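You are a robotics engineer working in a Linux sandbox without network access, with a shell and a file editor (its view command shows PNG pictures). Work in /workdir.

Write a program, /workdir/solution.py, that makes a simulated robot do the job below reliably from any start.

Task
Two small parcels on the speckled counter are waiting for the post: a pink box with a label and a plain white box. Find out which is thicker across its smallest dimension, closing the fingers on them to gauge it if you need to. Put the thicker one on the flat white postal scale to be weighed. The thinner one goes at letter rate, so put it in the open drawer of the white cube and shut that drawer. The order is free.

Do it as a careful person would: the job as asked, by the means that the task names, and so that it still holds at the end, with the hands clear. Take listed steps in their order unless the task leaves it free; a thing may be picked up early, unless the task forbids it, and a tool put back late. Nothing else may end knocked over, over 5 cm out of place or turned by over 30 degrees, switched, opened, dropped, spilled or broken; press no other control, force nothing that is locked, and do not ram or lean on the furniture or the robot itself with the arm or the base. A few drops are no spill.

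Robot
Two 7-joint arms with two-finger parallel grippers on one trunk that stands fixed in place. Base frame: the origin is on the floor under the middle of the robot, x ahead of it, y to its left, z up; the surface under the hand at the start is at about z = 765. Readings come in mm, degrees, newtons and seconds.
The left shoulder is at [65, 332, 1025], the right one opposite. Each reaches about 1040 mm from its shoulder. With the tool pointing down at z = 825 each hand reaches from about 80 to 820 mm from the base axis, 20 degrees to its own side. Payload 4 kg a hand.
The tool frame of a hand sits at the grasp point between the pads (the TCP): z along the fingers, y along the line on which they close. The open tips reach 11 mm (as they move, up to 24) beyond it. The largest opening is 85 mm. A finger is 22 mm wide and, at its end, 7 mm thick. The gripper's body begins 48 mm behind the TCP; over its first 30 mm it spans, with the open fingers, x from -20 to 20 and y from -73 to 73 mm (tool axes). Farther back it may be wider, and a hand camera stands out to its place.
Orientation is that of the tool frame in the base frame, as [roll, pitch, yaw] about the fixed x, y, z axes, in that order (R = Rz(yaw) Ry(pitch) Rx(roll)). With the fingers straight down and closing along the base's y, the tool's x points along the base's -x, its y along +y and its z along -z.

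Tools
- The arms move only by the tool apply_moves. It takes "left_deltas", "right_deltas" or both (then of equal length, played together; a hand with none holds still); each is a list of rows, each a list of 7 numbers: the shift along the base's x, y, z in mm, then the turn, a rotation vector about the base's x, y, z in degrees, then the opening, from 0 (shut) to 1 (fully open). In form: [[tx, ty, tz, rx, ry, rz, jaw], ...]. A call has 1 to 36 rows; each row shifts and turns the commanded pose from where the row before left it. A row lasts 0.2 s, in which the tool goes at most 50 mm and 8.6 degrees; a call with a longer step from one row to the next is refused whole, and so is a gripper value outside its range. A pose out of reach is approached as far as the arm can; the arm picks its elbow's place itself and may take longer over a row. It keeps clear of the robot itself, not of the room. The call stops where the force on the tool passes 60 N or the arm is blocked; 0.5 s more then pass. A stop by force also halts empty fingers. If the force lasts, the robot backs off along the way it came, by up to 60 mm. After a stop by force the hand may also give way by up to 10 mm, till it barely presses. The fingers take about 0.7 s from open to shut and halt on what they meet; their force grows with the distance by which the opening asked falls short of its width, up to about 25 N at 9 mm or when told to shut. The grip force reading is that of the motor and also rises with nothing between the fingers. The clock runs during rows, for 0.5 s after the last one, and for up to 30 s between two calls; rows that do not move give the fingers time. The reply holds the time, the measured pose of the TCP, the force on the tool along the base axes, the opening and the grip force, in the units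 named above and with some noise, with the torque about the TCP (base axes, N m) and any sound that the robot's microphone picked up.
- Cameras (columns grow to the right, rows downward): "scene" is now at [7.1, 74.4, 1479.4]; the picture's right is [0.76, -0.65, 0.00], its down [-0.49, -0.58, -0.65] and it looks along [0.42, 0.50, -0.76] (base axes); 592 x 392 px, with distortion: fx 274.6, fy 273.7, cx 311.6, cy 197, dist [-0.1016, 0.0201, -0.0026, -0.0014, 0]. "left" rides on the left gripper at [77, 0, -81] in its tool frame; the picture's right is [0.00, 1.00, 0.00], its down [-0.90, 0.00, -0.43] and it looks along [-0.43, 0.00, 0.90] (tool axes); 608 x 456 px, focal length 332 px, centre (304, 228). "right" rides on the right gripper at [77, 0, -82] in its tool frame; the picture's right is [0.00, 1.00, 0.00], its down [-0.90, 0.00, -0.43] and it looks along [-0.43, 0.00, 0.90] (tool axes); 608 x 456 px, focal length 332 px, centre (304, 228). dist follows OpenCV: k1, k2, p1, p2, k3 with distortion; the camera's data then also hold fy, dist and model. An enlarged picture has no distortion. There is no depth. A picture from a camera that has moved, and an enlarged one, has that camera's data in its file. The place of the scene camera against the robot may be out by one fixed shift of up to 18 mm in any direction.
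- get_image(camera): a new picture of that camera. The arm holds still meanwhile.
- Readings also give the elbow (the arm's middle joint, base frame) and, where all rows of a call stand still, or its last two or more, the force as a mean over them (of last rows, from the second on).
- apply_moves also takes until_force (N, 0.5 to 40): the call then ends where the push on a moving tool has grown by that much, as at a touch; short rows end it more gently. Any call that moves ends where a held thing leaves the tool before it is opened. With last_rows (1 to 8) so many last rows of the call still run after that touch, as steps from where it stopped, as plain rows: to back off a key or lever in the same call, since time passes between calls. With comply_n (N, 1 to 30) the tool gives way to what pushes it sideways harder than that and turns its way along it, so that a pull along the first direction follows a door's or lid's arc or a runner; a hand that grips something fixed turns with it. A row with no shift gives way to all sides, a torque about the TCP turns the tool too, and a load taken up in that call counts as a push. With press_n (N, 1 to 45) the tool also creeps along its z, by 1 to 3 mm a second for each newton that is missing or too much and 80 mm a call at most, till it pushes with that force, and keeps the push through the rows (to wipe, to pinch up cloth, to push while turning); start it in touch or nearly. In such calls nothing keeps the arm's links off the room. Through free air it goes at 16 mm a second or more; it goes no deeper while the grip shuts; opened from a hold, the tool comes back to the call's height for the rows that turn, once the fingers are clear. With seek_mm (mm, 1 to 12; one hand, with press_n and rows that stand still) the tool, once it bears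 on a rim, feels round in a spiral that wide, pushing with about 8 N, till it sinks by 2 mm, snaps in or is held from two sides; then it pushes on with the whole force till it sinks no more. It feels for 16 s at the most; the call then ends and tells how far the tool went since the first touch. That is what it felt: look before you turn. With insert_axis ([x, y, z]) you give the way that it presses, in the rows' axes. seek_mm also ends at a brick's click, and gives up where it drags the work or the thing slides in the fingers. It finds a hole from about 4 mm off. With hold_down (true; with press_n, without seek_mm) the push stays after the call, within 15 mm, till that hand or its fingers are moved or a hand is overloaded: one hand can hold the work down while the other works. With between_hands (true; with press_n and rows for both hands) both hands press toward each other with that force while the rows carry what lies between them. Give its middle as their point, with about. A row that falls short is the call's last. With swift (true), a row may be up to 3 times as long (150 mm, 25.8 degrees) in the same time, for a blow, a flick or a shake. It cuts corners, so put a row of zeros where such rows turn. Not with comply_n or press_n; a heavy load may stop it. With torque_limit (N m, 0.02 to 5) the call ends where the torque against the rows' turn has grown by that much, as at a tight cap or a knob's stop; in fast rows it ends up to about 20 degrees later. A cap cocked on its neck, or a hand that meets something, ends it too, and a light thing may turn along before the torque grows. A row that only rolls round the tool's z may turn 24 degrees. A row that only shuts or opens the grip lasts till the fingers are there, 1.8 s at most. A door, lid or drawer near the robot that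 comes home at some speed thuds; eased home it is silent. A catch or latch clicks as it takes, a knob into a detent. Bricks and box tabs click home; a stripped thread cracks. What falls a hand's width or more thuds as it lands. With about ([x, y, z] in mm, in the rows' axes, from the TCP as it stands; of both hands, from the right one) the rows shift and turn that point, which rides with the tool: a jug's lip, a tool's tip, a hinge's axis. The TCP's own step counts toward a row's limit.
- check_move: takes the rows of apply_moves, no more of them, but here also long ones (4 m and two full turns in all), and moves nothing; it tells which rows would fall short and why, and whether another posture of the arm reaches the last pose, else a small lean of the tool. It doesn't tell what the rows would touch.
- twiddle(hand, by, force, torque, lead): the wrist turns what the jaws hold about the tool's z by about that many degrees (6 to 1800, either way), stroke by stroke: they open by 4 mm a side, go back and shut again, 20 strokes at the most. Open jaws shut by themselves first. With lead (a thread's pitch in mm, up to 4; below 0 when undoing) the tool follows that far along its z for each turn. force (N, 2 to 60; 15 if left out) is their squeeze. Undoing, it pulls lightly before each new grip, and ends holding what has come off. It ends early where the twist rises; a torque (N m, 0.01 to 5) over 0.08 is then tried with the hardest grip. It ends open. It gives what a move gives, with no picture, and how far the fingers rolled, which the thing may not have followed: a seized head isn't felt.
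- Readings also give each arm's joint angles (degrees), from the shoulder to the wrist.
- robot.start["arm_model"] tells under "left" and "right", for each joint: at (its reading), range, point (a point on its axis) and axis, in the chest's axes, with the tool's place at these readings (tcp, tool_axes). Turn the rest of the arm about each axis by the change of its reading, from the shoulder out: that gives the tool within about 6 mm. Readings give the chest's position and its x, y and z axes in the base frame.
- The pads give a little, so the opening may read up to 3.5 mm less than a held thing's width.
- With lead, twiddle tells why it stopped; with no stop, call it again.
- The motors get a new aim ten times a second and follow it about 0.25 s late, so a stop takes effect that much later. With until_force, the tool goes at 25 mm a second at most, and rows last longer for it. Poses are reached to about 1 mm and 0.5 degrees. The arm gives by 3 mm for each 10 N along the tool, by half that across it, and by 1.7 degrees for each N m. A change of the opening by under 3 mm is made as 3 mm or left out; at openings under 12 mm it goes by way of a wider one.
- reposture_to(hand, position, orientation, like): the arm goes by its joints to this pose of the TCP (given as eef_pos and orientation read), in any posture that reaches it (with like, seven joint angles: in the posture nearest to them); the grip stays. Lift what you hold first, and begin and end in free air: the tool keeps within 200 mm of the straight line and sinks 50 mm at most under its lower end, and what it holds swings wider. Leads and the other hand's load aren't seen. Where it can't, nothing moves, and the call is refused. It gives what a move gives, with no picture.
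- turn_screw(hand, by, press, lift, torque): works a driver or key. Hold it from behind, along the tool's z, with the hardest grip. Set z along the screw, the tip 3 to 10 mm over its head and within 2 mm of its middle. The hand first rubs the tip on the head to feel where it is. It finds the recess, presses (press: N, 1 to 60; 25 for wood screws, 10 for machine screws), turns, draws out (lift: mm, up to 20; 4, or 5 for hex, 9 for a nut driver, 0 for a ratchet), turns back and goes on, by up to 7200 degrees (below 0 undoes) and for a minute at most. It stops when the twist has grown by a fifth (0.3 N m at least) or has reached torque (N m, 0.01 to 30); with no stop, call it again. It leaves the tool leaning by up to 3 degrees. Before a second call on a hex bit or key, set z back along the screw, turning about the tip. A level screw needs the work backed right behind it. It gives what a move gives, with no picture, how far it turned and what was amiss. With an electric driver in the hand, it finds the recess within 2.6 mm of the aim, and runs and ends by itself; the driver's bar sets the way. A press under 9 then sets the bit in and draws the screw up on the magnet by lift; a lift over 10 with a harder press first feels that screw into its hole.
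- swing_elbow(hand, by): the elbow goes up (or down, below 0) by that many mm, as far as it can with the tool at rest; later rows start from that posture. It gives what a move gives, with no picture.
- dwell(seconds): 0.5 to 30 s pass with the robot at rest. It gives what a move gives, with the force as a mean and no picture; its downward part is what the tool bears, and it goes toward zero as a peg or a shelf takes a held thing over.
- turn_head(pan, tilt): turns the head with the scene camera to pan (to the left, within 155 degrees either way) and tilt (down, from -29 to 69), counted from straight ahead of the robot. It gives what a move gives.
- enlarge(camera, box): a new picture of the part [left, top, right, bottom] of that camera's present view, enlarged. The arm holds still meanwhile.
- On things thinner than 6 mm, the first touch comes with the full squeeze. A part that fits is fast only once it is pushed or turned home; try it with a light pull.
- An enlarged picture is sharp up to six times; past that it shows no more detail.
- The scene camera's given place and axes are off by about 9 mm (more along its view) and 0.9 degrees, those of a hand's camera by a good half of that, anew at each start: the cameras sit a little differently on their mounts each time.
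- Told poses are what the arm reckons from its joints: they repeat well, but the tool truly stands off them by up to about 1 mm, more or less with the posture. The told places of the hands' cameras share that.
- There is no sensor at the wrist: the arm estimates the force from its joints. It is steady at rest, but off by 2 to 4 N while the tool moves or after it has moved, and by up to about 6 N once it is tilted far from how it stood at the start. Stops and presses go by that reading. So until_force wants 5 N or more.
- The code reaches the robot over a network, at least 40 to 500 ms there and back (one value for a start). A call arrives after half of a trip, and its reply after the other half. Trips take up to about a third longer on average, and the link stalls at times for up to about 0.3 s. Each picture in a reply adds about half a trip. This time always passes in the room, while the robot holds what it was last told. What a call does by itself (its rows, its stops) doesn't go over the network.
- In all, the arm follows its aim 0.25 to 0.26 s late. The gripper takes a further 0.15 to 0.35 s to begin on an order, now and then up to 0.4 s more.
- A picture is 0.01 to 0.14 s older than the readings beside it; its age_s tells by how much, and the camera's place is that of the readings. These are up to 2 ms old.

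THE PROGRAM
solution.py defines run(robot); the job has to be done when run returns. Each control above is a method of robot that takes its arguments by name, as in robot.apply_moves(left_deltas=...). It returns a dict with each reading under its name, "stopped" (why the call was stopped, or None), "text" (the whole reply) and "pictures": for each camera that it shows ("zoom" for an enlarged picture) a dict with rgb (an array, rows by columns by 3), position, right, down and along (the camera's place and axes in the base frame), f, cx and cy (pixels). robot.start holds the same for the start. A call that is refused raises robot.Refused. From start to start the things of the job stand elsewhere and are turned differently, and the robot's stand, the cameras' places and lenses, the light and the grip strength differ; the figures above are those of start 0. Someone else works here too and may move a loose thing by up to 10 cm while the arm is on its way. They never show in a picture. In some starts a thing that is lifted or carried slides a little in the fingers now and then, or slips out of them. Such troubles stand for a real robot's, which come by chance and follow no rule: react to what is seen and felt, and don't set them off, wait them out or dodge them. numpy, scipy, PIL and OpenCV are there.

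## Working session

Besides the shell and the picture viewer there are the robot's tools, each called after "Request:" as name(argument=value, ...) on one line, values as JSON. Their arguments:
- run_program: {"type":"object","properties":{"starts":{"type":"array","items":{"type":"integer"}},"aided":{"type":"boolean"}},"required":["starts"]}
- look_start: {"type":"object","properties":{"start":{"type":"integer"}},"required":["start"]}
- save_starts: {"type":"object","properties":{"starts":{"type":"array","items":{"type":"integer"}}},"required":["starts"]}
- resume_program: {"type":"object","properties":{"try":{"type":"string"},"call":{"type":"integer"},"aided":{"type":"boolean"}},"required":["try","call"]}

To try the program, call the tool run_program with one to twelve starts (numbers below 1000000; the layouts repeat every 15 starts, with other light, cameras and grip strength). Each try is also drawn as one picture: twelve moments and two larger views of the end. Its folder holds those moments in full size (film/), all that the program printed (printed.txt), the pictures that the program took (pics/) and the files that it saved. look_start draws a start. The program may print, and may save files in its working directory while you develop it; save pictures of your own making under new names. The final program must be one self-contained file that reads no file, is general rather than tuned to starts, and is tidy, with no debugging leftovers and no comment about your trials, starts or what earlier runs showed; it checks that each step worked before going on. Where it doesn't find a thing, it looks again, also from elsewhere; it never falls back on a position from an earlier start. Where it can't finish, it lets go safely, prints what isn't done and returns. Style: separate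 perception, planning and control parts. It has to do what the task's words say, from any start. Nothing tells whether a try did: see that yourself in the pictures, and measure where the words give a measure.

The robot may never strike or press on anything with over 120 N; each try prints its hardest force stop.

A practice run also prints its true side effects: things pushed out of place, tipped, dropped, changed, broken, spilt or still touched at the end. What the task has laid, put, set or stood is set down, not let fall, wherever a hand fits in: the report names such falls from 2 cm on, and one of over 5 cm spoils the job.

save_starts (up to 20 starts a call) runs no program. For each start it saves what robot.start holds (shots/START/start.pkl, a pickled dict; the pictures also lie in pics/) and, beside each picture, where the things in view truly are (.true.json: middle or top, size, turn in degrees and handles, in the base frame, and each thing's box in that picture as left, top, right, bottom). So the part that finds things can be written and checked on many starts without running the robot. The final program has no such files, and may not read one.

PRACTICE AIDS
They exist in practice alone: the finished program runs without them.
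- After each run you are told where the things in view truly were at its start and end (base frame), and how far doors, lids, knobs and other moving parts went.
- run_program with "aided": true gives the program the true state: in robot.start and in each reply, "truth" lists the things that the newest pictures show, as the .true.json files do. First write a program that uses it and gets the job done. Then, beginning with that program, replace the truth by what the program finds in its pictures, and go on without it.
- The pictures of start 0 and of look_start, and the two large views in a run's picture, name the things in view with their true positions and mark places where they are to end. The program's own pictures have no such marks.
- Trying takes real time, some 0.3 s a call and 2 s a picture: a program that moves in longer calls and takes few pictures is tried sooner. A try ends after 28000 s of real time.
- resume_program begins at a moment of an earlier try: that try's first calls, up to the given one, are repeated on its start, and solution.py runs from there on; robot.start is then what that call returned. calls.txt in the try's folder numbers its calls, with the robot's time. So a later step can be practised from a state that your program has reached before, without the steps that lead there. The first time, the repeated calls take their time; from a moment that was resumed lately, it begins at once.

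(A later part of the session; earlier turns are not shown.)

Request:
run_program(starts=[0,4,6,9,12,7], aided=true)

```text
start 0: the program ran to its end; ended at 442 s after 205 calls; force stops 0; side effects: none; picture: runs/018_start0/film.png
truly, at the start (base frame, mm): tag pack middle [632.0, 198.0, 815.0], turned 122.0 degrees; postal scale pan top [710.0, 429.0, 783.0], turned 0.0 degrees; clip box middle [458.0, 324.0, 777.0], turned 116.0 degrees; white cube lower drawer compartment top [481.0, 822.0, 786.0], turned -90.0 degrees; white cube lower drawer middle [463.0, 822.0, 835.0], slid to 200.0 (shut 0.0, open 225.0); white backdrop board middle [490.0, -154.0, 767.0], turned 3.0 degrees
truly, at the end (base frame, mm): tag pack middle [710.0, 428.0, 833.0], turned 90.0 degrees; clip box middle [458.0, 324.0, 777.0], turned 116.0 degrees; white cube lower drawer middle [463.0, 822.0, 835.0], slid to 200.0 (shut 0.0, open 225.0); sewing machine start button middle [557.0, -710.0, 950.0], slid to -0.0 (shut 0.0, open 3.0); postal scale middle [710.0, 411.0, 774.0], turned 0.0 degrees
truly, parts that move: white cube lower drawer slides from 0 (shut) to 225 (open) mm: 200 at the start, 200 to 200 on the way, 200 at the end; postal scale tare button slides from 0 (shut) to 2 (open) mm: -0 at the start, -0 to -0 on the way, -0 at the end; white cube upper drawer slides from 0 (shut) to 225 (open) mm: 0 at the start, 0 to 0 on the way, 0 at the end; white desk upper corner drawer slides from 0 (shut) to 268 (open) mm: 0 at the start, 0 to 0 on the way, 0 at the end; sewing machine start button slides from 0 (shut) to 3 (open) mm: -0 at the start, -0 to -0 on the way, -0 at the end
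Not seen yet: scale.
Thickness: pink 24 mm, white 49 mm.
Setback with the white parcel: test drop.
Setback with the white parcel: test drop.
Setback with the white parcel: test drop.
Setback with the white parcel: test drop.
The white parcel is on the scale.

start 4: the program ran to its end; ended at 460 s after 201 calls; force stops 0; side effects: none; picture: runs/018_start4/film.png
truly, at the start (base frame, mm): tag pack middle [423.0, 147.0, 815.0], turned -113.0 degrees; postal scale pan top [610.0, 348.0, 783.0], turned 0.0 degrees; clip box middle [384.0, 372.0, 777.0], turned -128.0 degrees; white cube lower drawer compartment top [431.0, 772.0, 786.0], turned -90.0 degrees; white cube lower drawer middle [413.0, 772.0, 835.0], slid to 200.0 (shut 0.0, open 225.0); white backdrop board middle [390.0, -235.0, 767.0], turned 3.0 degrees; scrunchie middle [180.0, 650.0, 738.0], turned 52.0 degrees; white cube upper drawer middle [613.0, 772.0, 995.0], slid to 0.0 (shut 0.0, open 225.0); beaded wooden stand middle [630.0, 760.0, 1179.0], turned 0.0 degrees; postal scale middle [610.0, 330.0, 774.0], turned 0.0 degrees; scrunchie middle [180.0, 750.0, 738.0], turned 1.0 degrees
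truly, at the end (base frame, mm): tag pack middle [610.0, 347.0, 833.0], turned -90.0 degrees; clip box middle [383.0, 372.0, 777.0], turned -128.0 degrees; white cube lower drawer middle [413.0, 772.0, 835.0], slid to 200.0 (shut 0.0, open 225.0); postal scale middle [610.0, 330.0, 774.0], turned 0.0 degrees; white backdrop board middle [390.0, -235.0, 767.0], turned 3.0 degrees; postal scale tare button middle [665.0, 244.0, 784.0], slid to -0.0 (shut 0.0, open 2.0)
truly, parts that move: white cube lower drawer slides from 0 (shut) to 225 (open) mm: 200 at the start, 200 to 200 on the way, 200 at the end; white cube upper drawer slides from 0 (shut) to 225 (open) mm: 0 at the start, 0 to 0 on the way, 0 at the end; postal scale tare button slides from 0 (shut) to 2 (open) mm: -0 at the start, -0 to -0 on the way, -0 at the end; white desk upper corner drawer slides from 0 (shut) to 268 (open) mm: 0 at the start, 0 to 0 on the way, 0 at the end
Not seen yet: scale.
Thickness: pink 24 mm, white 49 mm.
Setback with the white parcel: test drop.
Setback with the white parcel: test drop.
Setback with the white parcel: test drop.
Setback with the white parcel: test drop.
The white parcel is on the scale.

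start 6: the program ran to its end; ended at 580 s after 239 calls; force stops 0; side effects: none; picture: runs/018_start6/film.png
truly, at the start (base frame, mm): tag pack middle [498.0, 194.0, 815.0], turned -103.0 degrees; postal scale pan top [660.0, 301.0, 783.0], turned 0.0 degrees; clip box middle [435.0, 329.0, 777.0], turned -77.0 degrees; white cube lower drawer compartment top [431.0, 772.0, 786.0], turned -90.0 degrees; white cube lower drawer middle [413.0, 772.0, 835.0], slid to 200.0 (shut 0.0, open 225.0); white backdrop board middle [440.0, -282.0, 767.0], turned 3.0 degrees
truly, at the end (base frame, mm): tag pack middle [659.0, 300.0, 833.0], turned -90.0 degrees; clip box middle [433.0, 329.0, 777.0], turned -77.0 degrees; white cube lower drawer middle [413.0, 772.0, 835.0], slid to 200.0 (shut 0.0, open 225.0); white backdrop board middle [440.0, -282.0, 767.0], turned 3.0 degrees; label printer print button middle [611.0, 690.0, 1272.0], slid to -0.0 (shut 0.0, open 3.0); postal scale middle [660.0, 283.0, 774.0], turned 0.0 degrees
truly, parts that move: white cube lower drawer slides from 0 (shut) to 225 (open) mm: 200 at the start, 200 to 200 on the way, 200 at the end; label printer print button slides from 0 (shut) to 3 (open) mm: -0 at the start, -0 to -0 on the way, -0 at the end; white cube upper drawer slides from 0 (shut) to 225 (open) mm: 0 at the start, 0 to 0 on the way, 0 at the end; postal scale tare button slides from 0 (shut) to 2 (open) mm: -0 at the start, -0 to -0 on the way, -0 at the end; white desk upper corner drawer slides from 0 (shut) to 268 (open) mm: 0 at the start, 0 to 0 on the way, 0 at the end
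Not seen yet: scale.
Not seen yet: scale.
Thickness: pink 24 mm, white 48 mm.
Setback with the white parcel: test drop.
Setback with the white parcel: it slipped out of the fingers.
Setback with the white parcel: test drop.
Setback with the white parcel: test drop.
Setback with the white parcel: test drop.
The white parcel is on the scale.

start 9: the program ran to its end; ended at 467 s after 198 calls; force stops 0; side effects: none; picture: runs/018_start9/film.png
truly, at the start (base frame, mm): tag pack middle [412.0, 241.0, 815.0], turned 100.0 degrees; postal scale pan top [660.0, 384.0, 783.0], turned 0.0 degrees; clip box middle [414.0, 500.0, 777.0], turned -122.0 degrees; white cube lower drawer middle [413.0, 872.0, 835.0], slid to 200.0 (shut 0.0, open 225.0); white backdrop board middle [440.0, -199.0, 767.0], turned 3.0 degrees; label printer print button middle [611.0, 790.0, 1272.0], slid to -0.0 (shut 0.0, open 3.0)
truly, at the end (base frame, mm): tag pack middle [660.0, 382.0, 833.0], turned 90.0 degrees; clip box middle [414.0, 500.0, 777.0], turned -122.0 degrees; white cube lower drawer middle [413.0, 872.0, 835.0], slid to 200.0 (shut 0.0, open 225.0); sewing machine reverse button middle [507.0, -660.0, 985.0], slid to -0.0 (shut 0.0, open 3.0); sewing machine start button middle [507.0, -660.0, 950.0], slid to -0.0 (shut 0.0, open 3.0); postal scale middle [660.0, 366.0, 774.0], turned 0.0 degrees; sewing machine needle bar middle [556.0, -675.0, 899.0], slid to 0.3 (shut 0.0, open 20.0); white backdrop board middle [440.0, -199.0, 767.0], turned 3.0 degrees; sewing machine bobbin door middle [442.0, -675.0, 806.0], turned to 0.0 degrees (shut 0.0, open 92.0); sewing machine presser foot middle [571.0, -675.0, 877.0], slid to 0.1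 (shut 0.0, open 12.0); leather bookmark middle [320.0, -670.0, 766.0], turned -90.0 degrees
truly, parts that move: white cube lower drawer slides from 0 (shut) to 225 (open) mm: 200 at the start, 200 to 200 on the way, 200 at the end; label printer print button slides from 0 (shut) to 3 (open) mm: -0 at the start, -0 to -0 on the way, -0 at the end; postal scale tare button slides from 0 (shut) to 2 (open) mm: -0 at the start, -0 to -0 on the way, -0 at the end; white cube upper drawer slides from 0 (shut) to 225 (open) mm: 0 at the start, 0 to 0 on the way, 0 at the end; white desk upper corner drawer slides from 0 (shut) to 268 (open) mm: 0 at the start, 0 to 0 on the way, 0 at the end; label printer lid turns from 0 (shut) to 80 (open) degrees: -0 at the start, -0 to -0 on the way, -0 at the end; sewing machine reverse button slides from 0 (shut) to 3 (open) mm: -0 at the start, -0 to -0 on the way, -0 at the end; sewing machine start button slides from 0 (shut) to 3 (open) mm: -0 at the start, -0 to -0 on the way, -0 at the end
Not seen yet: scale.
Not seen yet: scale.
Thickness: pink 23 mm, white 47 mm.
Setback with the white parcel: test drop.
Setback with the white parcel: test drop.
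Setback with the white parcel: test drop.
Setback with the white parcel: test drop.
The white parcel is on the scale.

start 12: the program ran to its end; ended at 509 s after 209 calls; force stops 0; side effects: none; picture: runs/018_start12/film.png
truly, at the start (base frame, mm): tag pack middle [345.0, 62.0, 815.0], turned -144.0 degrees; postal scale pan top [660.0, 216.0, 783.0], turned 0.0 degrees; clip box middle [399.0, 384.0, 777.0], turned -123.0 degrees; white cube lower drawer compartment top [431.0, 822.0, 786.0], turned -90.0 degrees; white cube lower drawer middle [413.0, 822.0, 835.0], slid to 200.0 (shut 0.0, open 225.0); beaded wooden stand middle [630.0, 810.0, 1179.0], turned 0.0 degrees; postal scale middle [660.0, 198.0, 774.0], turned 0.0 degrees; white cube upper drawer middle [613.0, 822.0, 995.0], slid to 0.0 (shut 0.0, open 225.0); postal scale tare button middle [715.0, 112.0, 784.0], slid to -0.0 (shut 0.0, open 2.0)
truly, at the end (base frame, mm): tag pack middle [660.0, 216.0, 833.0], turned -90.0 degrees; clip box middle [399.0, 384.0, 777.0], turned -123.0 degrees; white cube lower drawer middle [413.0, 822.0, 835.0], slid to 200.0 (shut 0.0, open 225.0); white backdrop board middle [440.0, -367.0, 767.0], turned 3.0 degrees; sewing machine start button middle [507.0, -710.0, 950.0], slid to -0.0 (shut 0.0, open 3.0)
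truly, parts that move: white cube lower drawer slides from 0 (shut) to 225 (open) mm: 200 at the start, 200 to 200 on the way, 200 at the end; white cube upper drawer slides from 0 (shut) to 225 (open) mm: 0 at the start, 0 to 0 on the way, 0 at the end; postal scale tare button slides from 0 (shut) to 2 (open) mm: -0 at the start, -0 to -0 on the way, -0 at the end; white desk upper corner drawer slides from 0 (shut) to 268 (open) mm: 0 at the start, 0 to 0 on the way, 0 at the end; sewing machine start button slides from 0 (shut) to 3 (open) mm: -0 at the start, -0 to -0 on the way, -0 at the end
Not seen yet: scale.
Not seen yet: scale.
Thickness: pink 24 mm, white 48 mm.
Setback with the white parcel: test drop.
Setback with the white parcel: test drop.
Setback with the white parcel: test drop.
Setback with the white parcel: test drop.
The white parcel is on the scale.

start 7: the program ran to its end; ended at 522 s after 213 calls; force stops 0; side effects: none; picture: runs/018_start7/film.png
truly, at the start (base frame, mm): tag pack middle [378.0, 268.0, 815.0], turned -95.0 degrees; postal scale pan top [610.0, 344.0, 783.0], turned 0.0 degrees; clip box middle [351.0, 383.0, 777.0], turned 92.0 degrees; white cube lower drawer compartment top [381.0, 822.0, 786.0], turned -90.0 degrees; white cube lower drawer middle [363.0, 822.0, 835.0], slid to 200.0 (shut 0.0, open 225.0); beaded wooden stand middle [580.0, 810.0, 1179.0], turned 0.0 degrees; white backdrop board middle [390.0, -239.0, 767.0], turned 3.0 degrees; white cube upper drawer middle [563.0, 822.0, 995.0], slid to 0.0 (shut 0.0, open 225.0); label printer middle [565.0, 835.0, 1276.0], turned -55.0 degrees; white cube middle [595.0, 822.0, 938.0], turned -90.0 degrees
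truly, at the end (base frame, mm): tag pack middle [611.0, 344.0, 833.0], turned -90.0 degrees; clip box middle [351.0, 383.0, 777.0], turned 92.0 degrees; white cube lower drawer middle [363.0, 822.0, 835.0], slid to 200.0 (shut 0.0, open 225.0); sewing machine start button middle [457.0, -710.0, 950.0], slid to -0.0 (shut 0.0, open 3.0); postal scale middle [610.0, 326.0, 774.0], turned 0.0 degrees; white backdrop board middle [390.0, -239.0, 767.0], turned 3.0 degrees; label printer print button middle [561.0, 740.0, 1272.0], slid to -0.0 (shut 0.0, open 3.0); sewing machine needle bar middle [506.0, -725.0, 899.0], slid to 0.3 (shut 0.0, open 20.0); postal scale tare button middle [665.0, 240.0, 784.0], slid to -0.0 (shut 0.0, open 2.0); sewing machine presser foot middle [521.0, -725.0, 877.0], slid to 0.1 (shut 0.0, open 12.0)
truly, parts that move: white cube lower drawer slides from 0 (shut) to 225 (open) mm: 200 at the start, 200 to 200 on the way, 200 at the end; white cube upper drawer slides from 0 (shut) to 225 (open) mm: 0 at the start, 0 to 0 on the way, 0 at the end; postal scale tare button slides from 0 (shut) to 2 (open) mm: -0 at the start, -0 to -0 on the way, -0 at the end; white desk upper corner drawer slides from 0 (shut) to 268 (open) mm: 0 at the start, 0 to 0 on the way, 0 at the end; sewing machine start button slides from 0 (shut) to 3 (open) mm: -0 at the start, -0 to -0 on the way, -0 at the end; label printer print button slides from 0 (shut) to 3 (open) mm: -0 at the start, -0 to -0 on the way, -0 at the end; sewing machine needle bar slides from 0 (shut) to 20 (open) mm: 0.3 at the start, 0.3 to 0.3 on the way, 0.3 at the end; sewing machine presser foot slides from 0 (shut) to 12 (open) mm: 0.1 at the start, 0.1 to 0.1 on the way, 0.1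 at the end
Not seen yet: scale.
Not seen yet: scale.
Thickness: pink 24 mm, white 48 mm.
Setback with the white parcel: test drop.
Setback with the white parcel: test drop.
Setback with the white parcel: test drop.
Setback with the white parcel: test drop.
The white parcel is on the scale.
```

```bash
cd /workdir && cat build.sh && wc -l src/*.py && cat src/a_head.py src/b_view.py
```

```text
#!/bin/bash
cd /workdir
if [ "$1" = final ]; then cat src/[a-y]_*.py > solution.py; else cat src/[a-z]_*.py $1 > solution.py; fi
python3 -c "import ast;ast.parse(open('solution.py').read())" && wc -l solution.py
  310 src/a_head.py
  167 src/b_view.py
  129 src/c_fit.py
  165 src/d_find.py
  324 src/e_plan.py
  131 src/f_ctl.py
  399 src/g_job.py
   53 src/z_dev.py
 1678 total
"""Sort two parcels by thickness: the thicker onto the postal scale, the thinner into the drawer.

The left hand does the work and its camera does the looking. The parts are geometry, known shapes,
perception (pictures -> things), planning (things -> hand poses), control (poses -> robot calls)
and the job, which ties them together.
Lengths are in mm, angles in degrees, forces in N, all in the base frame unless said otherwise.
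"""
import itertools
from contextlib import suppress
from dataclasses import dataclass, replace
from functools import cached_property, partial

import cv2
import numpy as np
from scipy.optimize import least_squares
from scipy.spatial.transform import Rotation

# ======================================================================================================================
# Geometry
# ======================================================================================================================

UP = np.array([0.0, 0.0, 1.0])
LEVEL = np.array([1.0, 1.0, 0.0])
CORNERS = np.array(list(itertools.product((-0.5, 0.5), repeat=3)))
SHOULDER = np.array([65.0, 332.0, 1025.0])


def turn(axis, degrees):
    """Rotation matrix about 'x', 'y' or 'z'; for an array of angles, one matrix each."""
    vector = np.multiply.outer(degrees, np.eye(3)["xyz".index(axis)])
    return Rotation.from_rotvec(vector, degrees=True).as_matrix()


def bearing(vector):
    return float(np.degrees(np.arctan2(vector[1], vector[0])))


def wrap(angle):
    return (angle + 180) % 360 - 180


def span(a, b):
    """The distance between two points as seen from above."""
    return np.linalg.norm((a - b)[..., :2], axis=-1)


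@dataclass(frozen=True)
class Box:
    """A cuboid; the columns of axes are the directions of its three sizes."""
    centre: np.ndarray
    size: np.ndarray
    axes: np.ndarray

    @staticmethod
    def between(xs, ys, zs):
        bounds = np.sort(np.array([xs, ys, zs], float))
        return Box(bounds.mean(1), bounds[:, 1] - bounds[:, 0], np.eye(3))

    def to_world(self, points):
        return self.centre + np.asarray(points, float) @ self.axes.T

    def to_local(self, points):
        return (np.asarray(points, float) - self.centre) @ self.axes

    def placed(self, origin, axes):
        """This box, given in the frame (origin, axes), in that frame's parent."""
        return Box(origin + axes @ self.centre, self.size, axes @ self.axes)

    def seen_from(self, origin, axes):
        """The inverse of placed."""
        return Box(axes.T @ (self.centre - origin), self.size, axes.T @ self.axes)

    def covers(self, points, margin=0.0):
        """Whether points lie over or under this upright box, widened by the margin."""
        return (np.abs(self.to_local(points)) <= self.size / 2 + margin)[..., :2].all(-1)

    def upright(self):
        """The same cuboid with its most vertical axis last, pointing up, and its shorter side first."""
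        level = np.argsort(np.abs(self.axes[2]))[:2]
        return self.along(self.axes[:, min(level, key=self.size.__getitem__)], UP)

    def extent(self, direction):
        return float(np.abs(direction @ self.axes) @ self.size)

    def along(self, first, third):
        """The same cuboid with those of its axes first and last that lie nearest to these directions."""
        x, z = (max([*self.axes.T, *-self.axes.T], key=direction.dot) for direction in (first, third))
        axes = np.column_stack([x, np.cross(z, x), z])
        return Box(self.centre, np.abs(axes.T @ self.axes) @ self.size, axes)

    @property
    def corners(self):
        return self.to_world(CORNERS * self.size)

    @property
    def top(self):
        return float(self.corners[:, 2].max())

    @property
    def bottom(self):
        return float(self.corners[:, 2].min())

    @property
    def yaw(self):
        return bearing(self.axes[:, 0])

    @property
    def tilt(self):
        return float(np.degrees(np.arccos(min(1.0, np.abs(self.axes[2]).max()))))


def gaps(movers, obstacles, shifts=np.zeros((1, 3))):
    """For each shift of the moving boxes, their least gap to the obstacles along separating axes."""
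    ours, theirs = (np.array([box.axes.T for box in boxes]) for boxes in (movers, obstacles))
    ours, theirs = np.broadcast_arrays(ours[:, None], theirs[None])
    across = np.cross(ours[:, :, :, None], theirs[:, :, None]).reshape(*ours.shape[:2], 9, 3)
    axes = np.concatenate([ours, theirs, across + 1e-9], 2)
    axes /= np.linalg.norm(axes, axis=-1, keepdims=True)
    extent = (np.einsum("moak,mk->moa", np.abs(axes @ ours.swapaxes(2, 3)), [box.size / 2 for box in movers])
              + np.einsum("moak,ok->moa", np.abs(axes @ theirs.swapaxes(2, 3)), [box.size / 2 for box in obstacles]))
    offsets = np.array([[mover.centre - obstacle.centre for obstacle in obstacles] for mover in movers])
    apart = np.einsum("moak,mok->moa", axes, offsets)[..., None] + axes @ shifts.T
    return (np.abs(apart) - extent[..., None]).max(2).min((0, 1))


@dataclass(frozen=True)
class Pose:
    """A pose of the hand. Heading is the bearing of its camera side; at no tilt and roll the fingers point down."""
    position: np.ndarray
    heading: float
    tilt: float = 0.0
    roll: float = 0.0

    @staticmethod
    def of(position, axes):
        """The pose with these axes, its heading counted from the middle of the wrist's range."""
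        roll, pitch, yaw = Rotation.from_matrix(axes).as_euler("xyz", degrees=True)
        position = np.array(position, float)
        middle = bearing(position - SHOULDER)
        return Pose(position, middle + wrap(yaw - middle), -pitch, wrap(roll - 180))

    @cached_property
    def axes(self):
        return Rotation.from_euler("xyz", [self.roll + 180, -self.tilt, self.heading], degrees=True).as_matrix()

    @property
    def angles(self):
        return np.array([self.heading, self.tilt, self.roll])

    @property
    def twist(self):
        """How far the wrist is turned from the middle of its range."""
        return abs(self.heading - bearing(self.position - SHOULDER))

    def shifted(self, shift):
        return replace(self, position=self.position + shift)

    def at_height(self, height):
        return replace(self, position=self.position * LEVEL + UP * height)

    def carry(self, box):
        """A box that rides with the hand, in the base frame."""
        return box.placed(self.position, self.axes)

    def steps_to(self, goal, stride, swing=6.5):
        """Evenly spaced poses up to the goal, at most so many mm and degrees apart."""
        shift, change = goal.position - self.position, goal.angles - self.angles
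        count = int(np.ceil(max(np.linalg.norm(shift) / stride, np.linalg.norm(change) / swing, 1)))
        return [Pose(self.position + shift * share, *(self.angles + change * share))
                for share in np.arange(1, count + 1) / count]


# ======================================================================================================================
# Known shapes: the hand and the furniture. Their places come from the pictures.
# ======================================================================================================================

COUNTER_HEIGHT = 765.0
TRAVEL_HEIGHT = COUNTER_HEIGHT + 240  # the fingers pass over the drawer, the forearm under the lamp
MAX_OPENING = 85.0
WIDEST_GRASP = 75.0
MAX_TWIST, MAX_BEND = 150.0, 104.0  # of the wrist
UPPER_ARM, FOREARM, HAND_LENGTH = 421.0, 314.0, 310.0
SCALE_SIZE = np.array([170.0, 220.0, 17.0])
SCALE_PAN = Box.between((-73, 73), (-52, 88), (0, 9.5))  # in the scale's frame, whose display is towards -y
SCALE_DISPLAY = Box.between((-28, 28), (-98, -76), (8, 9))


def within_reach(pose):
    """Whether the arm gets to a pose with its elbow up and none of its joints near an end."""
    to_wrist = pose.position - HAND_LENGTH * pose.axes[:, 2] - SHOULDER
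    distance = np.linalg.norm(to_wrist)
    if not 250 < distance < UPPER_ARM + FOREARM - 10 or pose.twist + 0.7 * abs(pose.tilt) > MAX_TWIST:
        return False
    dip = np.arccos(to_wrist[2] / distance) + np.arccos(
        (distance ** 2 + FOREARM ** 2 - UPPER_ARM ** 2) / (2 * distance * FOREARM))
    forearm = pose.axes.T @ turn("z", bearing(to_wrist)) @ [np.sin(dip), 0, np.cos(dip)]  # in the tool frame
    return forearm[2] > np.cos(np.radians(MAX_BEND)) and abs(bearing(forearm)) < MAX_TWIST + 15


def finger_reach(opening):
    """How far the fingertips stand beyond the TCP."""
    return float(np.interp(opening, [0, 20, 40, 60, 72, 85], [24, 23.5, 21.5, 18, 15, 11]))


def hand_parts(opening):
    """The gripper and the wrist as boxes in the tool frame; the fingertips come first, then the rest of the fingers."""
    half, tip = opening / 2, finger_reach(opening)
    knuckle = np.interp(opening, [0, MAX_OPENING], [56, 75])
    return ([Box.between((-11, 11), (side * half, side * (half + 13)), (tip, tip - 38)) for side in (-1, 1)]
            + [Box.between((-19, 19), (side * half, side * (half + 32)), (tip - 36, -50)) for side in (-1, 1)]
            + [Box.between((-20, 20), (-knuckle, knuckle), (-46, -92)),  # linkage
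               Box.between((-38, 38), (-38, 38), (-92, -260)),           # body
               Box.between((-48, 48), (-48, 48), (-260, -360)),          # wrist joint
               Box.between((38, 99), (-15, 15), (-77, -125)),            # camera on its stalk
               Box.between((38, 78), (-48, 48), (-133, -162)),           # housing above the camera
               Box.between((-55, -38), (-15, 15), (-80, -120))])         # block opposite the camera


def finger_parts(opening):
    """What the hand's own camera may see of the gripper, as boxes in the tool frame."""
    inner, tip = max(opening / 2 - 22, 0), finger_reach(opening)
    links = [Box.between((-20, 20), (side * inner, side * 76), (tip - 50, -75)) for side in (-1, 1)]
    return hand_parts(opening)[:4] + links


@dataclass(frozen=True)
class Cube:
    """The white cube. Its frame starts on the counter under its middle; the lower drawer opens towards -x."""
    origin: np.ndarray
    yaw: float
    opening: float

    FRONT, FLOOR, RIM, HALF_INSIDE = -172.0, 21.0, 164.0, 136.0

    def to_world(self, points):
        return self.origin + np.asarray(points, float) @ turn("z", self.yaw).T

    def boxes(self, *bounds):
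        return [Box.between(*each).placed(self.origin, turn("z", self.yaw)) for each in bounds]

    @property
    def drawer_face(self):
        return self.FRONT - self.opening

    @property
    def drawer_middle(self):
        """Halfway along the part of the drawer that is open to the top."""
        return (self.drawer_face + 12 + self.FRONT) / 2

    @property
    def drawer_floor(self):
        inside = (-self.HALF_INSIDE, self.HALF_INSIDE)
        return self.boxes(((self.drawer_face + 12, self.drawer_face + 304), inside, (14, self.FLOOR)))[0]

    @property
    def parts(self):
        face = self.drawer_face
        return self.boxes(((face, face + 11), (-148, 148), (14, 170)),                       # drawer front
                          ((face - 31, face), (-35, 35), (85, 99)),                          # its handle
                          ((face, -160), (-144, -self.HALF_INSIDE), (14, self.RIM)),         # drawer sides
                          ((face, -160), (144, self.HALF_INSIDE), (14, self.RIM)),
                          ((-160, 160), (-162, -148), (0, 346)),                             # sides of the case
                          ((-160, 160), (162, 148), (0, 346)),
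                          ((self.FRONT, 160), (-150, 150), (174, 346)),                      # upper drawer
                          ((self.FRONT - 31, self.FRONT), (-35, 35), (245, 259)),            # its handle
                          ((-182, 160), (-179, 162), (346, 800)),                            # things on top
                          ((-420, 160), (118, 400), (285, 800)))                             # basket on the wall

    @staticmethod
    def outline(openings):
        """For each opening, the edges that show from above, ahead and the right, as pairs of points."""
        case = [((-160, -162, 0), (0, -162, 0)), ((0, -162, 0), (160, -162, 0)),
                ((-160, -162, 0), (-160, -162, 170)), ((-160, -162, 170), (-160, -162, 346)),
                ((-172, -148, 174), (-172, -148, 330)), ((-172, -148, 174), (-172, 0, 174))]
        sides = [((-160, y, z), (-160, y, z)) for y, z in ((-143, 16), (-143, 163), (-137, 163), (143, 163))]
        front = [((x, y, 170), (x, y + 148, 170)) for x in (-172, -163) for y in (-148, 0)]
        front += [((x, -148, 14), (x, -148, 170)) for x in (-171, -162)]
        slides = np.array([(0, 0)] * len(case) + [(1, 0)] * len(sides) + [(1, 1)] * len(front))
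        return np.array(case + sides + front, float) - np.multiply.outer(openings, slides[..., None] * [1, 0, 0])


@dataclass
class Scene:
    """Where the things were last seen; the parcels go by their colours."""
    cube: Cube
    scale: Box
    parcels: dict

    @property
    def pan(self):
        return SCALE_PAN.placed(self.scale.centre, self.scale.axes)

    def obstacles(self, apart_from=None, above=COUNTER_HEIGHT):
        """The things that stand higher than a surface at this level, but for one of the parcels."""
        others = [box for colour, box in self.parcels.items() if colour != apart_from]
        return [box for box in self.cube.parts + [self.scale] + others if box.top > above + 8]

    def ground(self, points):
        """The height of the surface that a parcel would rest on at these points."""
        surfaces = [self.scale, self.cube.drawer_floor]
        return np.select([box.covers(points) for box in surfaces], [box.top for box in surfaces], COUNTER_HEIGHT)

    def supposing(self, colour, box):
        """The scene as it would be with a parcel set down there."""
        return replace(self, parcels=self.parcels | {colour: self.settled(box)})

    def settled(self, box):
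        """A parcel as it would stand if it came straight down on what is under it."""
        box = box.upright()
        return Box(box.centre * LEVEL + UP * (self.ground(box.centre) + box.size[2] / 2), box.size, turn("z", box.yaw))


# ======================================================================================================================
# Perception: pictures and their calibration
# ======================================================================================================================

def blur(image, sigma):
    return cv2.GaussianBlur(image, (0, 0), sigma)


def disc(radius):
    return cv2.getStructuringElement(cv2.MORPH_ELLIPSE, (2 * radius + 1, 2 * radius + 1))


def gradients(image):
    return cv2.Sobel(image, cv2.CV_32F, 1, 0, scale=1 / 8), cv2.Sobel(image, cv2.CV_32F, 0, 1, scale=1 / 8)


@dataclass(frozen=True, eq=False)
class View:
    """One picture of the hand camera, with the maps worked out from it."""
    picture: dict
    hand: Pose
    opening: float
    mount: np.ndarray  # the camera's mounting error in its own frame: shift and rotation vector
    blinds: tuple = ()  # boxes that block the sight

    @cached_property
    def camera(self):
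        """Place and axes of the camera."""
        axes = np.column_stack([self.picture[name] for name in ("right", "down", "along")])
        return (self.picture["position"] + axes @ self.mount[:3],
                axes @ Rotation.from_rotvec(self.mount[3:], degrees=True).as_matrix())

    @cached_property
    def middle(self):
        return np.array([self.picture["cx"], self.picture["cy"]]) - 0.5

    def project(self, points):
        position, axes = self.camera
        local = (points - position) @ axes
        return self.middle + self.picture["f"] * local[..., :2] / np.maximum(local[..., 2:], 1.0)

    def on_counter(self, pixels):
        """Where the rays through these pixels meet the counter."""
        position, axes = self.camera
        rays = np.column_stack([(pixels - self.middle) / self.picture["f"], np.ones(len(pixels))]) @ axes.T
        return position[:2] + rays[:, :2] * (COUNTER_HEIGHT - position[2]) / rays[:, 2:]

    def sample(self, image, points):
        """Values of a map of this picture at a two-dimensional array of points; zero outside it."""
        return cv2.remap(image, self.project(points).astype(np.float32), None, cv2.INTER_LINEAR)

    def sees(self, points):
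        return self.sample(self.free.astype(np.float32), points) > 0.99

    def silhouette(self, boxes):
        mask = np.zeros(self.grey.shape, np.uint8)
        for box in boxes:
            pixels = np.clip(self.project(box.corners), -3000, 3000).astype(np.int32)
            cv2.fillConvexPoly(mask, cv2.convexHull(pixels), 1)
        return mask

    @cached_property
    def rgb(self):
        return np.asarray(self.picture["rgb"], np.float32)

    @cached_property
    def grey(self):
        return np.log(self.rgb.mean(2) + 10)

    @cached_property
    def free(self):
        """True where neither the dark fingers nor the blinds are in the way."""
        near = self.silhouette(map(self.hand.carry, finger_parts(self.opening)))
        shade = blur(self.rgb.max(2), 1.0)
        dark = (shade < 1.4 * np.percentile(shade[near > 0], 25) + 10).astype(np.uint8) & cv2.dilate(near, disc(15))
        hidden = cv2.morphologyEx(dark, cv2.MORPH_CLOSE, disc(12)) | self.silhouette(self.blinds)
        return np.pad(cv2.dilate(hidden, disc(5))[2:-2, 2:-2] == 0, 2)

    @cached_property
    def tint(self):
        """Red and blue against green, free of the picture's colour cast."""
        colour = np.log(blur(self.rgb, 1.0) + 10)
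        tint = colour[..., ::2] - colour[..., 1:2]
        return tint - np.median(tint[self.free], 0)

    @cached_property
    def pink_patches(self):
        """Masks of the pink things, and of the labels on them."""
        bare = (self.tint[..., 0] > 0.18) & (self.tint[..., 1] > 0.01) & self.free
        bare = cv2.morphologyEx(bare.astype(np.uint8), cv2.MORPH_OPEN, np.ones((3, 3), np.uint8))
        whole = bare.copy()
        for outline in cv2.findContours(bare, cv2.RETR_EXTERNAL, cv2.CHAIN_APPROX_SIMPLE)[0]:
            cv2.fillConvexPoly(whole, cv2.convexHull(outline), 1)
        inner = cv2.erode(whole, disc(2))
        return whole, (cv2.dilate(inner & (1 - bare), disc(4)) & inner) > 0

    @cached_property
    def pink(self):
        """One where the picture shows a pink thing."""
        return blur(self.pink_patches[0].astype(np.float32), 1.5)

    @cached_property
    def white(self):
        """One where the picture shows a plain surface that is not pink: no speckles, at most straight edges."""
        dx, dy = gradients(blur(self.grey, 1.3))
        xx, xy, yy = (blur(product, 2.5) for product in (dx * dx, dx * dy, dy * dy))
        speckle = np.sqrt(np.maximum((xx + yy) / 2 - np.hypot((xx - yy) / 2, xy), 0))
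        grain = np.percentile(speckle[self.free], 5)
        return np.clip((grain + 0.0035 - speckle) / 0.002, 0, 1).astype(np.float32) * (1 - self.pink)

    @cached_property
    def edges(self):
        """Per pixel, an edge's direction as a doubled angle, whatever its contrast, and whether it is in sight.

        There is one map for each slack, the blur in pixels that lets a rough guess feel an edge.
        """
        slopes = [gradients(blur(self.grey, 1.0)), gradients(blur(self.tint[..., 0], 0.7))]
        power = sum(dx * dx + dy * dy for dx, dy in slopes)
        scale = (self.free & ~self.pink_patches[1]) / (0.5 * power + blur(power, 2.5) + 0.005 ** 2)
        sharp = np.dstack([sum(dx * dx - dy * dy for dx, dy in slopes) * scale,
                           sum(2 * dx * dy for dx, dy in slopes) * scale, self.free]).astype(np.float32)
        return {0: sharp, **{slack: blur(sharp, slack) for slack in (1.5, 3)}}


def grid(height, cell):
    """A level raster of points over the stretch of counter that the left hand can work on."""
    xs, ys = np.meshgrid(np.arange(120.0, 900.0, cell), np.arange(-200.0, 1020.0, cell))
    return np.dstack([xs, ys, np.full(xs.shape, height)])


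def speckle_features(view, cell=1.5):
    """Places on the counter and descriptors of distinctive spots, looked for in a plan view of the picture."""
    points = grid(COUNTER_HEIGHT, cell)
    plan = view.sample(view.grey, points)
    contrast = np.clip(128 + 500 * (plan - blur(plan, 8)), 0, 255).astype(np.uint8)
    usable = cv2.erode(view.sees(points).astype(np.uint8), disc(12))
    spots, descriptors = cv2.SIFT_create(1500, enable_precise_upscale=True).detectAndCompute(contrast, usable)
    return points[0, 0] + cell * np.array([(*spot.pt, 0) for spot in spots]).reshape(-1, 3), descriptors


def calibrate_mount(views):
    """The camera's mounting error at which the counter's speckles coincide in all views."""
    features = [speckle_features(view) for view in views]
    pairs = []
    for a, b in itertools.combinations(range(len(views)), 2):
        (places_a, found_a), (places_b, found_b) = features[a], features[b]
        if min(len(places_a), len(places_b)) < 2:
            continue
        matches = [(best.queryIdx, best.trainIdx) for best, second in cv2.BFMatcher().knnMatch(found_a, found_b, k=2)
                   if best.distance < 0.75 * second.distance
                   and span(places_a[best.queryIdx], places_b[best.trainIdx]) < 80]
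        if len(matches) >= 8:
            i, j = np.array(matches)[::1 + len(matches) // 60].T
            pairs.append((a, views[a].project(places_a[i]), b, views[b].project(places_b[j])))

    def misfit(mount, tolerance):
        tried = [replace(view, mount=mount) for view in views]
        misses = [(tried[a].on_counter(in_a) - tried[b].on_counter(in_b)).ravel() for a, in_a, b, in_b in pairs]
        forgiven = [np.sign(miss) * np.sqrt(np.log1p((miss / tolerance) ** 2)) for miss in misses]
        return np.concatenate(forgiven + [mount / [2, 2, 2, 0.25, 0.25, 0.25]])

    mount = np.zeros(6)
    for tolerance in (8.0, 1.5):
        mount = least_squares(misfit, mount, args=(tolerance,)).x
    return mount
```

```bash
cd /workdir && cat src/g_job.py
```

```text
# ======================================================================================================================
# The job
# ======================================================================================================================

ATTEMPTS = 12
SURVEYS = len(SURVEY_CHANGES)
TURNS = 8
DOUBT = 6.0  # mm: a smaller difference in thickness than this is not trusted from afar


class CannotFinish(Exception):
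    """A part of the job is beyond further tries."""


class Job:
    def __init__(self, robot):
        self.arm = Arm(robot)
        self.scene = None
        self.colour = None  # of the parcel that is being dealt with
        self.held = None    # that parcel in the tool frame, its first axis across the fingers, its third to go up
        self.label = None   # where the label faces, once the pink parcel may have tumbled

    @property
    def parcel(self):
        return self.scene.parcels[self.colour]

    @parcel.setter
    def parcel(self, box):
        self.scene.parcels[self.colour] = box

    # Getting about and looking

    def travel(self, goal, opening=MAX_OPENING):
        """Takes the empty hand from one pose in free air to another, with the narrower of the two openings."""
        if opening < self.arm.opening:
            self.arm.set_opening(opening)
        route = plan_route(self.arm.pose, goal, hand_parts(self.arm.opening), self.scene.obstacles())
        if route is None:
            raise Setback("there is no free way for the hand")
        self.arm.move(route)
        if opening > self.arm.opening:
            self.arm.set_opening(opening)

    def rise(self):
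        """Draws the empty hand out from among the things."""
        if self.arm.pose.position[2] < TRAVEL_HEIGHT - 10:
            way_out, _ = plan_exit(self.arm.pose, hand_parts(self.arm.opening), self.scene.obstacles(), TRAVEL_HEIGHT)
            self.arm.move(way_out, CAREFUL)

    def go_home(self):
        """Takes the empty hand home and puts the arm's posture right, which wanders as the hand turns and slants."""
        self.travel(HOME)
        self.arm.unwind()

    def views_from(self, poses):
        views = []
        for pose in poses:
            self.travel(pose)
            views.append(self.arm.look())
        return views

    def survey(self):
        """Calibrates the camera and finds the four things, looking again from elsewhere while one is missing."""
        for attempt in range(SURVEYS):
            views = []
            for pose in survey_poses(attempt):
                self.arm.move([pose])
                views.append(self.arm.look())
            self.arm.mount = calibrate_mount(views)
            views = [replace(view, mount=self.arm.mount) for view in views]
            found = {"cube": find_cube(views), "scale": find_scale(views)}
            if None not in found.values():
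                found |= {colour: find_parcel(views, colour, found["cube"], found["scale"])
                          for colour in ("pink", "white")}
            missing = [name for name, thing in found.items() if thing is None]
            if not missing:
                self.scene = Scene(found.pop("cube"), found.pop("scale"), found)
                return
            print(f"Not seen yet: {', '.join(missing)}.")
            self.arm.move([HOME])
            self.arm.unwind()
        raise CannotFinish(f"not found: {', '.join(missing)}")

    def relocate(self):
        """Looks for the parcel round where it should be and in the drawer, then all over the counter."""
        cube, near = self.scene.cube, self.parcel.centre
        searches = [(close_views(self.scene, near), near, 220)]
        if cube.opening > 100:
            inside = (drawer_views(cube), cube.to_world([cube.drawer_middle, 0, 0]), 200)
            searches.insert(0 if cube.drawer_floor.covers(near, 10) else 1, inside)
        searches += [(survey_poses(attempt), HOME.position, 600) for attempt in range(SURVEYS)]
        for poses, middle, radius in searches:
            views = self.views_from(poses)
            box = refind_parcel(views, self.colour, self.scene, middle, radius)
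            if box is not None:
                self.parcel = box
                self.label = label_side(views, box) if self.colour == "pink" else None
                return
            self.go_home()
        raise CannotFinish("it is nowhere to be seen")

    def check_held(self):
        view = self.arm.look()
        self.held = track_held(view, self.colour, self.held) or self.held
        return view

    def check_scale(self, view, parcel):
        self.scene.scale = shifted_scale(replace(view, blinds=(parcel,)), self.scene.scale) or self.scene.scale

    def check_drawer(self):
        """Looks how far the drawer stands open."""
        cube = self.scene.cube
        opening = drawer_opening(self.views_from([side_view(cube)]), cube)
        if abs(opening - cube.opening) > 15:
            self.scene.cube = replace(cube, opening=opening)
        return opening

    # Taking a parcel

    def approach(self, reach):
        """Goes to just above a pose at the parcel and has a last look. Returns the pose, corrected by that look."""
        expected = self.parcel
        self.travel(reach.way_out[-1], reach.opening)
        self.arm.move(reach.way_out[-2::-1] + [hover_over(reach, expected)], CAREFUL)
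        seen = track_parcel(self.arm.look(), self.colour, expected)
        if seen is None or span(seen.centre, expected.centre) > 5:
            raise Setback("it is not where it was")
        self.parcel = seen
        return reach.pose.shifted(seen.centre - expected.centre)

    def drag_free(self):
        """Draws the parcel away from what hems it in, with the fingertips on its top."""
        drag = plan_drag(self.scene, self.colour)
        if drag is None:
            raise CannotFinish("there is no room for the fingers at it")
        reach, shift = drag
        pose = self.approach(reach)
        if not self.arm.touch(pose.position - self.arm.pose.position + 8 * pose.axes[:, 2]):
            raise Setback("the fingertips did not meet it")
        self.arm.move([self.arm.pose.shifted(shift)], SLOW, press_n=6)
        self.parcel = replace(self.parcel, centre=self.parcel.centre + shift)
        self.rise()
        self.relocate()

    def find_grasp(self):
        """A grasp across the parcel's narrower side, after making room for one if need be."""
        if self.parcel.size[0] > WIDEST_GRASP:
            raise CannotFinish("it lies so that it is too wide for the fingers")
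        grasp = plan_grasp(self.scene, self.colour)
        if grasp is None:
            self.drag_free()
            grasp = plan_grasp(self.scene, self.colour)
        if grasp is None:
            raise Setback("there is no room for the fingers round it")
        return grasp

    def pick_up(self, grasp):
        self.arm.feel_along([self.approach(grasp)])
        hand = self.arm.pose
        held = self.parcel.along(hand.axes[:, 1], UP).seen_from(hand.position, hand.axes)
        self.arm.grip(held.size[0])
        self.held = replace(held, centre=held.centre * [1, 0, 1])
        lift = max(CARRY_HEIGHT - self.parcel.bottom, 25)
        self.arm.move([hand.shifted(hand.axes[:, 2] * lift / hand.axes[2, 2])], CAREFUL)
        self.check_held()

    def turn_label_up(self):
        """Turns a parcel that has tumbled back to how it lay, a quarter turn at a time, on the open counter."""
        for _ in range(TURNS):
            if self.label is None or self.label @ self.parcel.axes[:, 2] > 0.5:
                return
            self.go_home()
            grasp = plan_turn(self.scene, self.colour, self.label)
            self.pick_up(grasp or self.find_grasp())
            if grasp:
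                across, along, _ = self.held.axes.T
                self.held = self.held.along(across, -along * np.sign(along[2]))
            self.set_aside(self.arm.pose.axes.T @ self.label)
            self.go_home()
            self.relocate()
        print(f"The {self.colour} parcel could not be turned label up.")

    # Putting it down

    def plan_release(self, place, label=None):
        release = plan_release(self.scene, self.colour, place, self.held, label)
        if release is None:
            raise Setback(f"held like this, it cannot be set down {place.name}")
        return release

    def carry(self, goal):
        route = plan_carry(self.scene, self.colour, self.held, self.arm.pose, goal)
        if route is None:
            raise Setback("there is no free way to carry it")
        self.arm.move(route, CAREFUL)

    def lift_out(self, height):
        """Raises the held parcel from among the things."""
        parts, obstacles = hand_parts(self.arm.width) + [self.held], self.scene.obstacles(self.colour)
        self.arm.feel_along(plan_exit(self.arm.pose, parts, obstacles, height)[0])

    def has_room_to(self, goal, place):
        return has_room([self.arm.pose, goal], hand_parts(self.arm.width) + [self.held],
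                        self.scene.obstacles(self.colour, place.surface.top), LEAST_ROOM)

    def bring(self, place_in):
        """Carries the held parcel over a place, low for as long as can be. Returns how to set it down."""
        place = place_in(self.scene)
        release = self.plan_release(place)
        if place.surface.covers(self.arm.pose.carry(self.held).centre):
            low = release.pose.at_height(self.arm.pose.position[2])
            if self.has_room_to(low, place):
                self.arm.feel_along([low])
                return replace(release, way_out=[low])
            self.lift_out(release.way_out[-1].position[2])
        else:
            self.carry(release.way_out[-1].shifted(place.way_in).at_height(CARRY_HEIGHT + height_over_foot(self.held)))
            view = self.check_held()
            if place_in is on_the_scale:
                self.check_scale(view, self.arm.pose.carry(self.held))
                if span(self.scene.pan.centre, place.surface.centre) > 1:
                    return self.bring(place_in)
            release = self.plan_release(place)
            self.arm.move([self.arm.pose.at_height(release.way_out[-1].position[2])], CAREFUL)
        if self.has_room_to(release.way_out[-1], place):
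            self.arm.move([release.way_out[-1]], CAREFUL)
        else:
            self.carry(release.way_out[-1])
        return release

    def set_down(self, release, level):
        """Lowers the held parcel till it rests on a surface at this level, lets go and draws the hand out."""
        if release.way_out[-1].position[2] > release.pose.position[2] + 25:
            above = release.pose.shifted(-release.pose.axes[:, 2] * 18)
            self.arm.move(release.way_out[-2::-1] + [above], SLOW, until_force=8)
        for _ in range(3):
            self.check_held()
            gap = self.arm.pose.carry(self.held).bottom - level
            if gap > 45:
                raise Setback("the hand touched something on its way")
            self.arm.touch(-UP * (max(gap, 0) + 10))
            if self.arm.pose.carry(self.held).bottom - level < 6:
                self.let_go(release.opening)
                return
        raise Setback("it does not come down on the surface")

    def set_aside(self, label=None):
        """Sets the held parcel down on a free spot of the counter."""
        if self.scene.cube.drawer_floor.covers(self.arm.pose.position, 10):
            self.lift_out(TRAVEL_HEIGHT)
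        release = self.plan_release(on_the_counter(self.scene, self.colour, self.arm.pose), label)
        self.carry(release.way_out[-1])
        self.set_down(release, COUNTER_HEIGHT)

    def let_go(self, opening):
        if self.held is not None:
            self.parcel, self.held = self.scene.settled(self.arm.pose.carry(self.held)), None
        self.arm.set_opening(opening)
        self.rise()

    def free_hand(self):
        """Empties the hand after a setback and takes it up; what it still holds is set down on the counter."""
        if self.arm.holding:
            with suppress(Setback):
                self.set_aside()
        if self.arm.holding:
            with suppress(Setback):
                self.arm.move([self.arm.pose.at_height(COUNTER_HEIGHT)], SLOW, until_force=6)
        self.let_go(max(self.arm.opening, self.arm.width + 16) if self.arm.opening else 0)

    def confirm(self, place_in):
        """Checks that the parcel is seen to rest on the place."""
        view = self.arm.look()
        seen = track_parcel(view, self.colour, self.parcel)
        if seen is None:
            self.relocate()
        else:
            self.parcel = seen
        if place_in is on_the_scale:
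            self.check_scale(view, self.parcel)
        place = place_in(self.scene)
        if not place.bears(self.parcel):
            raise Setback(f"it does not rest well {place.name}")

    def with_parcel(self, colour, action):
        """Does something with a parcel; after each setback it frees the hand, finds the parcel and begins afresh."""
        self.colour, self.label = colour, None
        for attempt in range(ATTEMPTS):
            try:
                if attempt:
                    self.free_hand()
                    self.go_home()
                    self.relocate()
                return action()
            except Setback as setback:
                print(f"Setback with the {colour} parcel: {setback}.")
        raise CannotFinish("none of the tries worked")

    # The steps

    def measure(self):
        """The parcel's thickness: between the fingers if it stands on edge, else by a close look."""
        if self.parcel.size[2] < self.parcel.size[0]:
            views = self.views_from(close_views(self.scene, self.parcel.centre))
            box, support = fit_size(views, self.colour, self.parcel)
            if support < CLEAR_SUPPORT:
                raise Setback("it is not where it was")
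            return box.size.min()
        grasp = self.find_grasp()
        self.arm.feel_along([self.approach(grasp)])
        thickness = self.arm.gauge(self.parcel.size[0])
        self.let_go(grasp.opening)
        return thickness

    def compare(self):
        """The colours of the thinner and the thicker parcel."""
        thickness = {colour: box.size.min() for colour, box in self.scene.parcels.items()}
        if abs(thickness["pink"] - thickness["white"]) < DOUBT:
            thickness = {colour: self.with_parcel(colour, self.measure) for colour in thickness}
        print("Thickness: " + ", ".join(f"{colour} {value:.0f} mm" for colour, value in thickness.items()) + ".")
        return sorted(thickness, key=thickness.get)

    def deliver(self, colour, place_in):
        def attempt():
            self.turn_label_up()
            self.pick_up(self.find_grasp())
            self.set_down(self.bring(place_in), place_in(self.scene).surface.top)
            self.confirm(place_in)

        try:
            self.with_parcel(colour, attempt)
        except CannotFinish:
            self.free_hand()
            if not place_in(self.scene).bears(self.parcel):
                raise
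            self.confirm(place_in)
            print(f"The {colour} parcel fell into its place and could not be laid afresh.")
        print(f"The {colour} parcel is {place_in(self.scene).name}.")

    def shut_drawer(self):
        for _ in range(3):
            way, home = plan_push(self.scene.cube)
            inward = turn("z", self.scene.cube.yaw)[:, 0]
            try:
                self.travel(way[0], opening=0)
                self.arm.move(way[1:], CAREFUL)
                if self.arm.push(home.shifted(-12 * inward), most=22):
                    self.arm.move([home.shifted(8 * inward)], 1, until_force=7)
                self.arm.move([self.arm.pose.shifted(-70 * inward), self.arm.pose.shifted(-110 * inward + 110 * UP)])
            except Setback as setback:
                print(f"Setback with the drawer: {setback}.")
                self.rise()
            opening = self.check_drawer()
            if opening < 6:
                print("The drawer is shut.")
                return
        raise CannotFinish(f"the drawer stays open by {opening:.0f} mm")

    def post(self, colour):
        self.check_drawer()
        self.deliver(colour, in_the_drawer)
        self.shut_drawer()

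    def weigh(self, colour):
        self.deliver(colour, on_the_scale)

    def steps(self):
        """The two halves of the job; the thicker parcel goes first if it may be in the way of the thinner one."""
        thin, thick = self.compare()
        steps = [(f"posting the {thin} parcel in the drawer and shutting it", partial(self.post, thin)),
                 (f"putting the {thick} parcel on the scale", partial(self.weigh, thick))]
        grasp = plan_grasp(self.scene, thin)
        return steps if grasp and grasp.room > 10 and abs(grasp.pose.tilt) < 5 else steps[::-1]

    def try_to(self, name, step):
        """Does a step and returns its result; where it cannot be finished, says so and frees the hand."""
        try:
            return step()
        except (Setback, CannotFinish) as trouble:
            print(f"Not done: {name} ({trouble}).")
            if self.scene is not None:
                with suppress(Setback):
                    self.free_hand()
            return None

    def prepare(self):
        self.arm.get_ready()
        self.survey()
        return self.steps()


def run(robot):
    job = Job(robot)
    steps = job.try_to("finding and comparing the parcels, nor any of the rest", job.prepare)
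    if steps:
        for name, step in steps + [("taking the hand clear", partial(job.travel, HOME))]:
            job.try_to(name, step)
```

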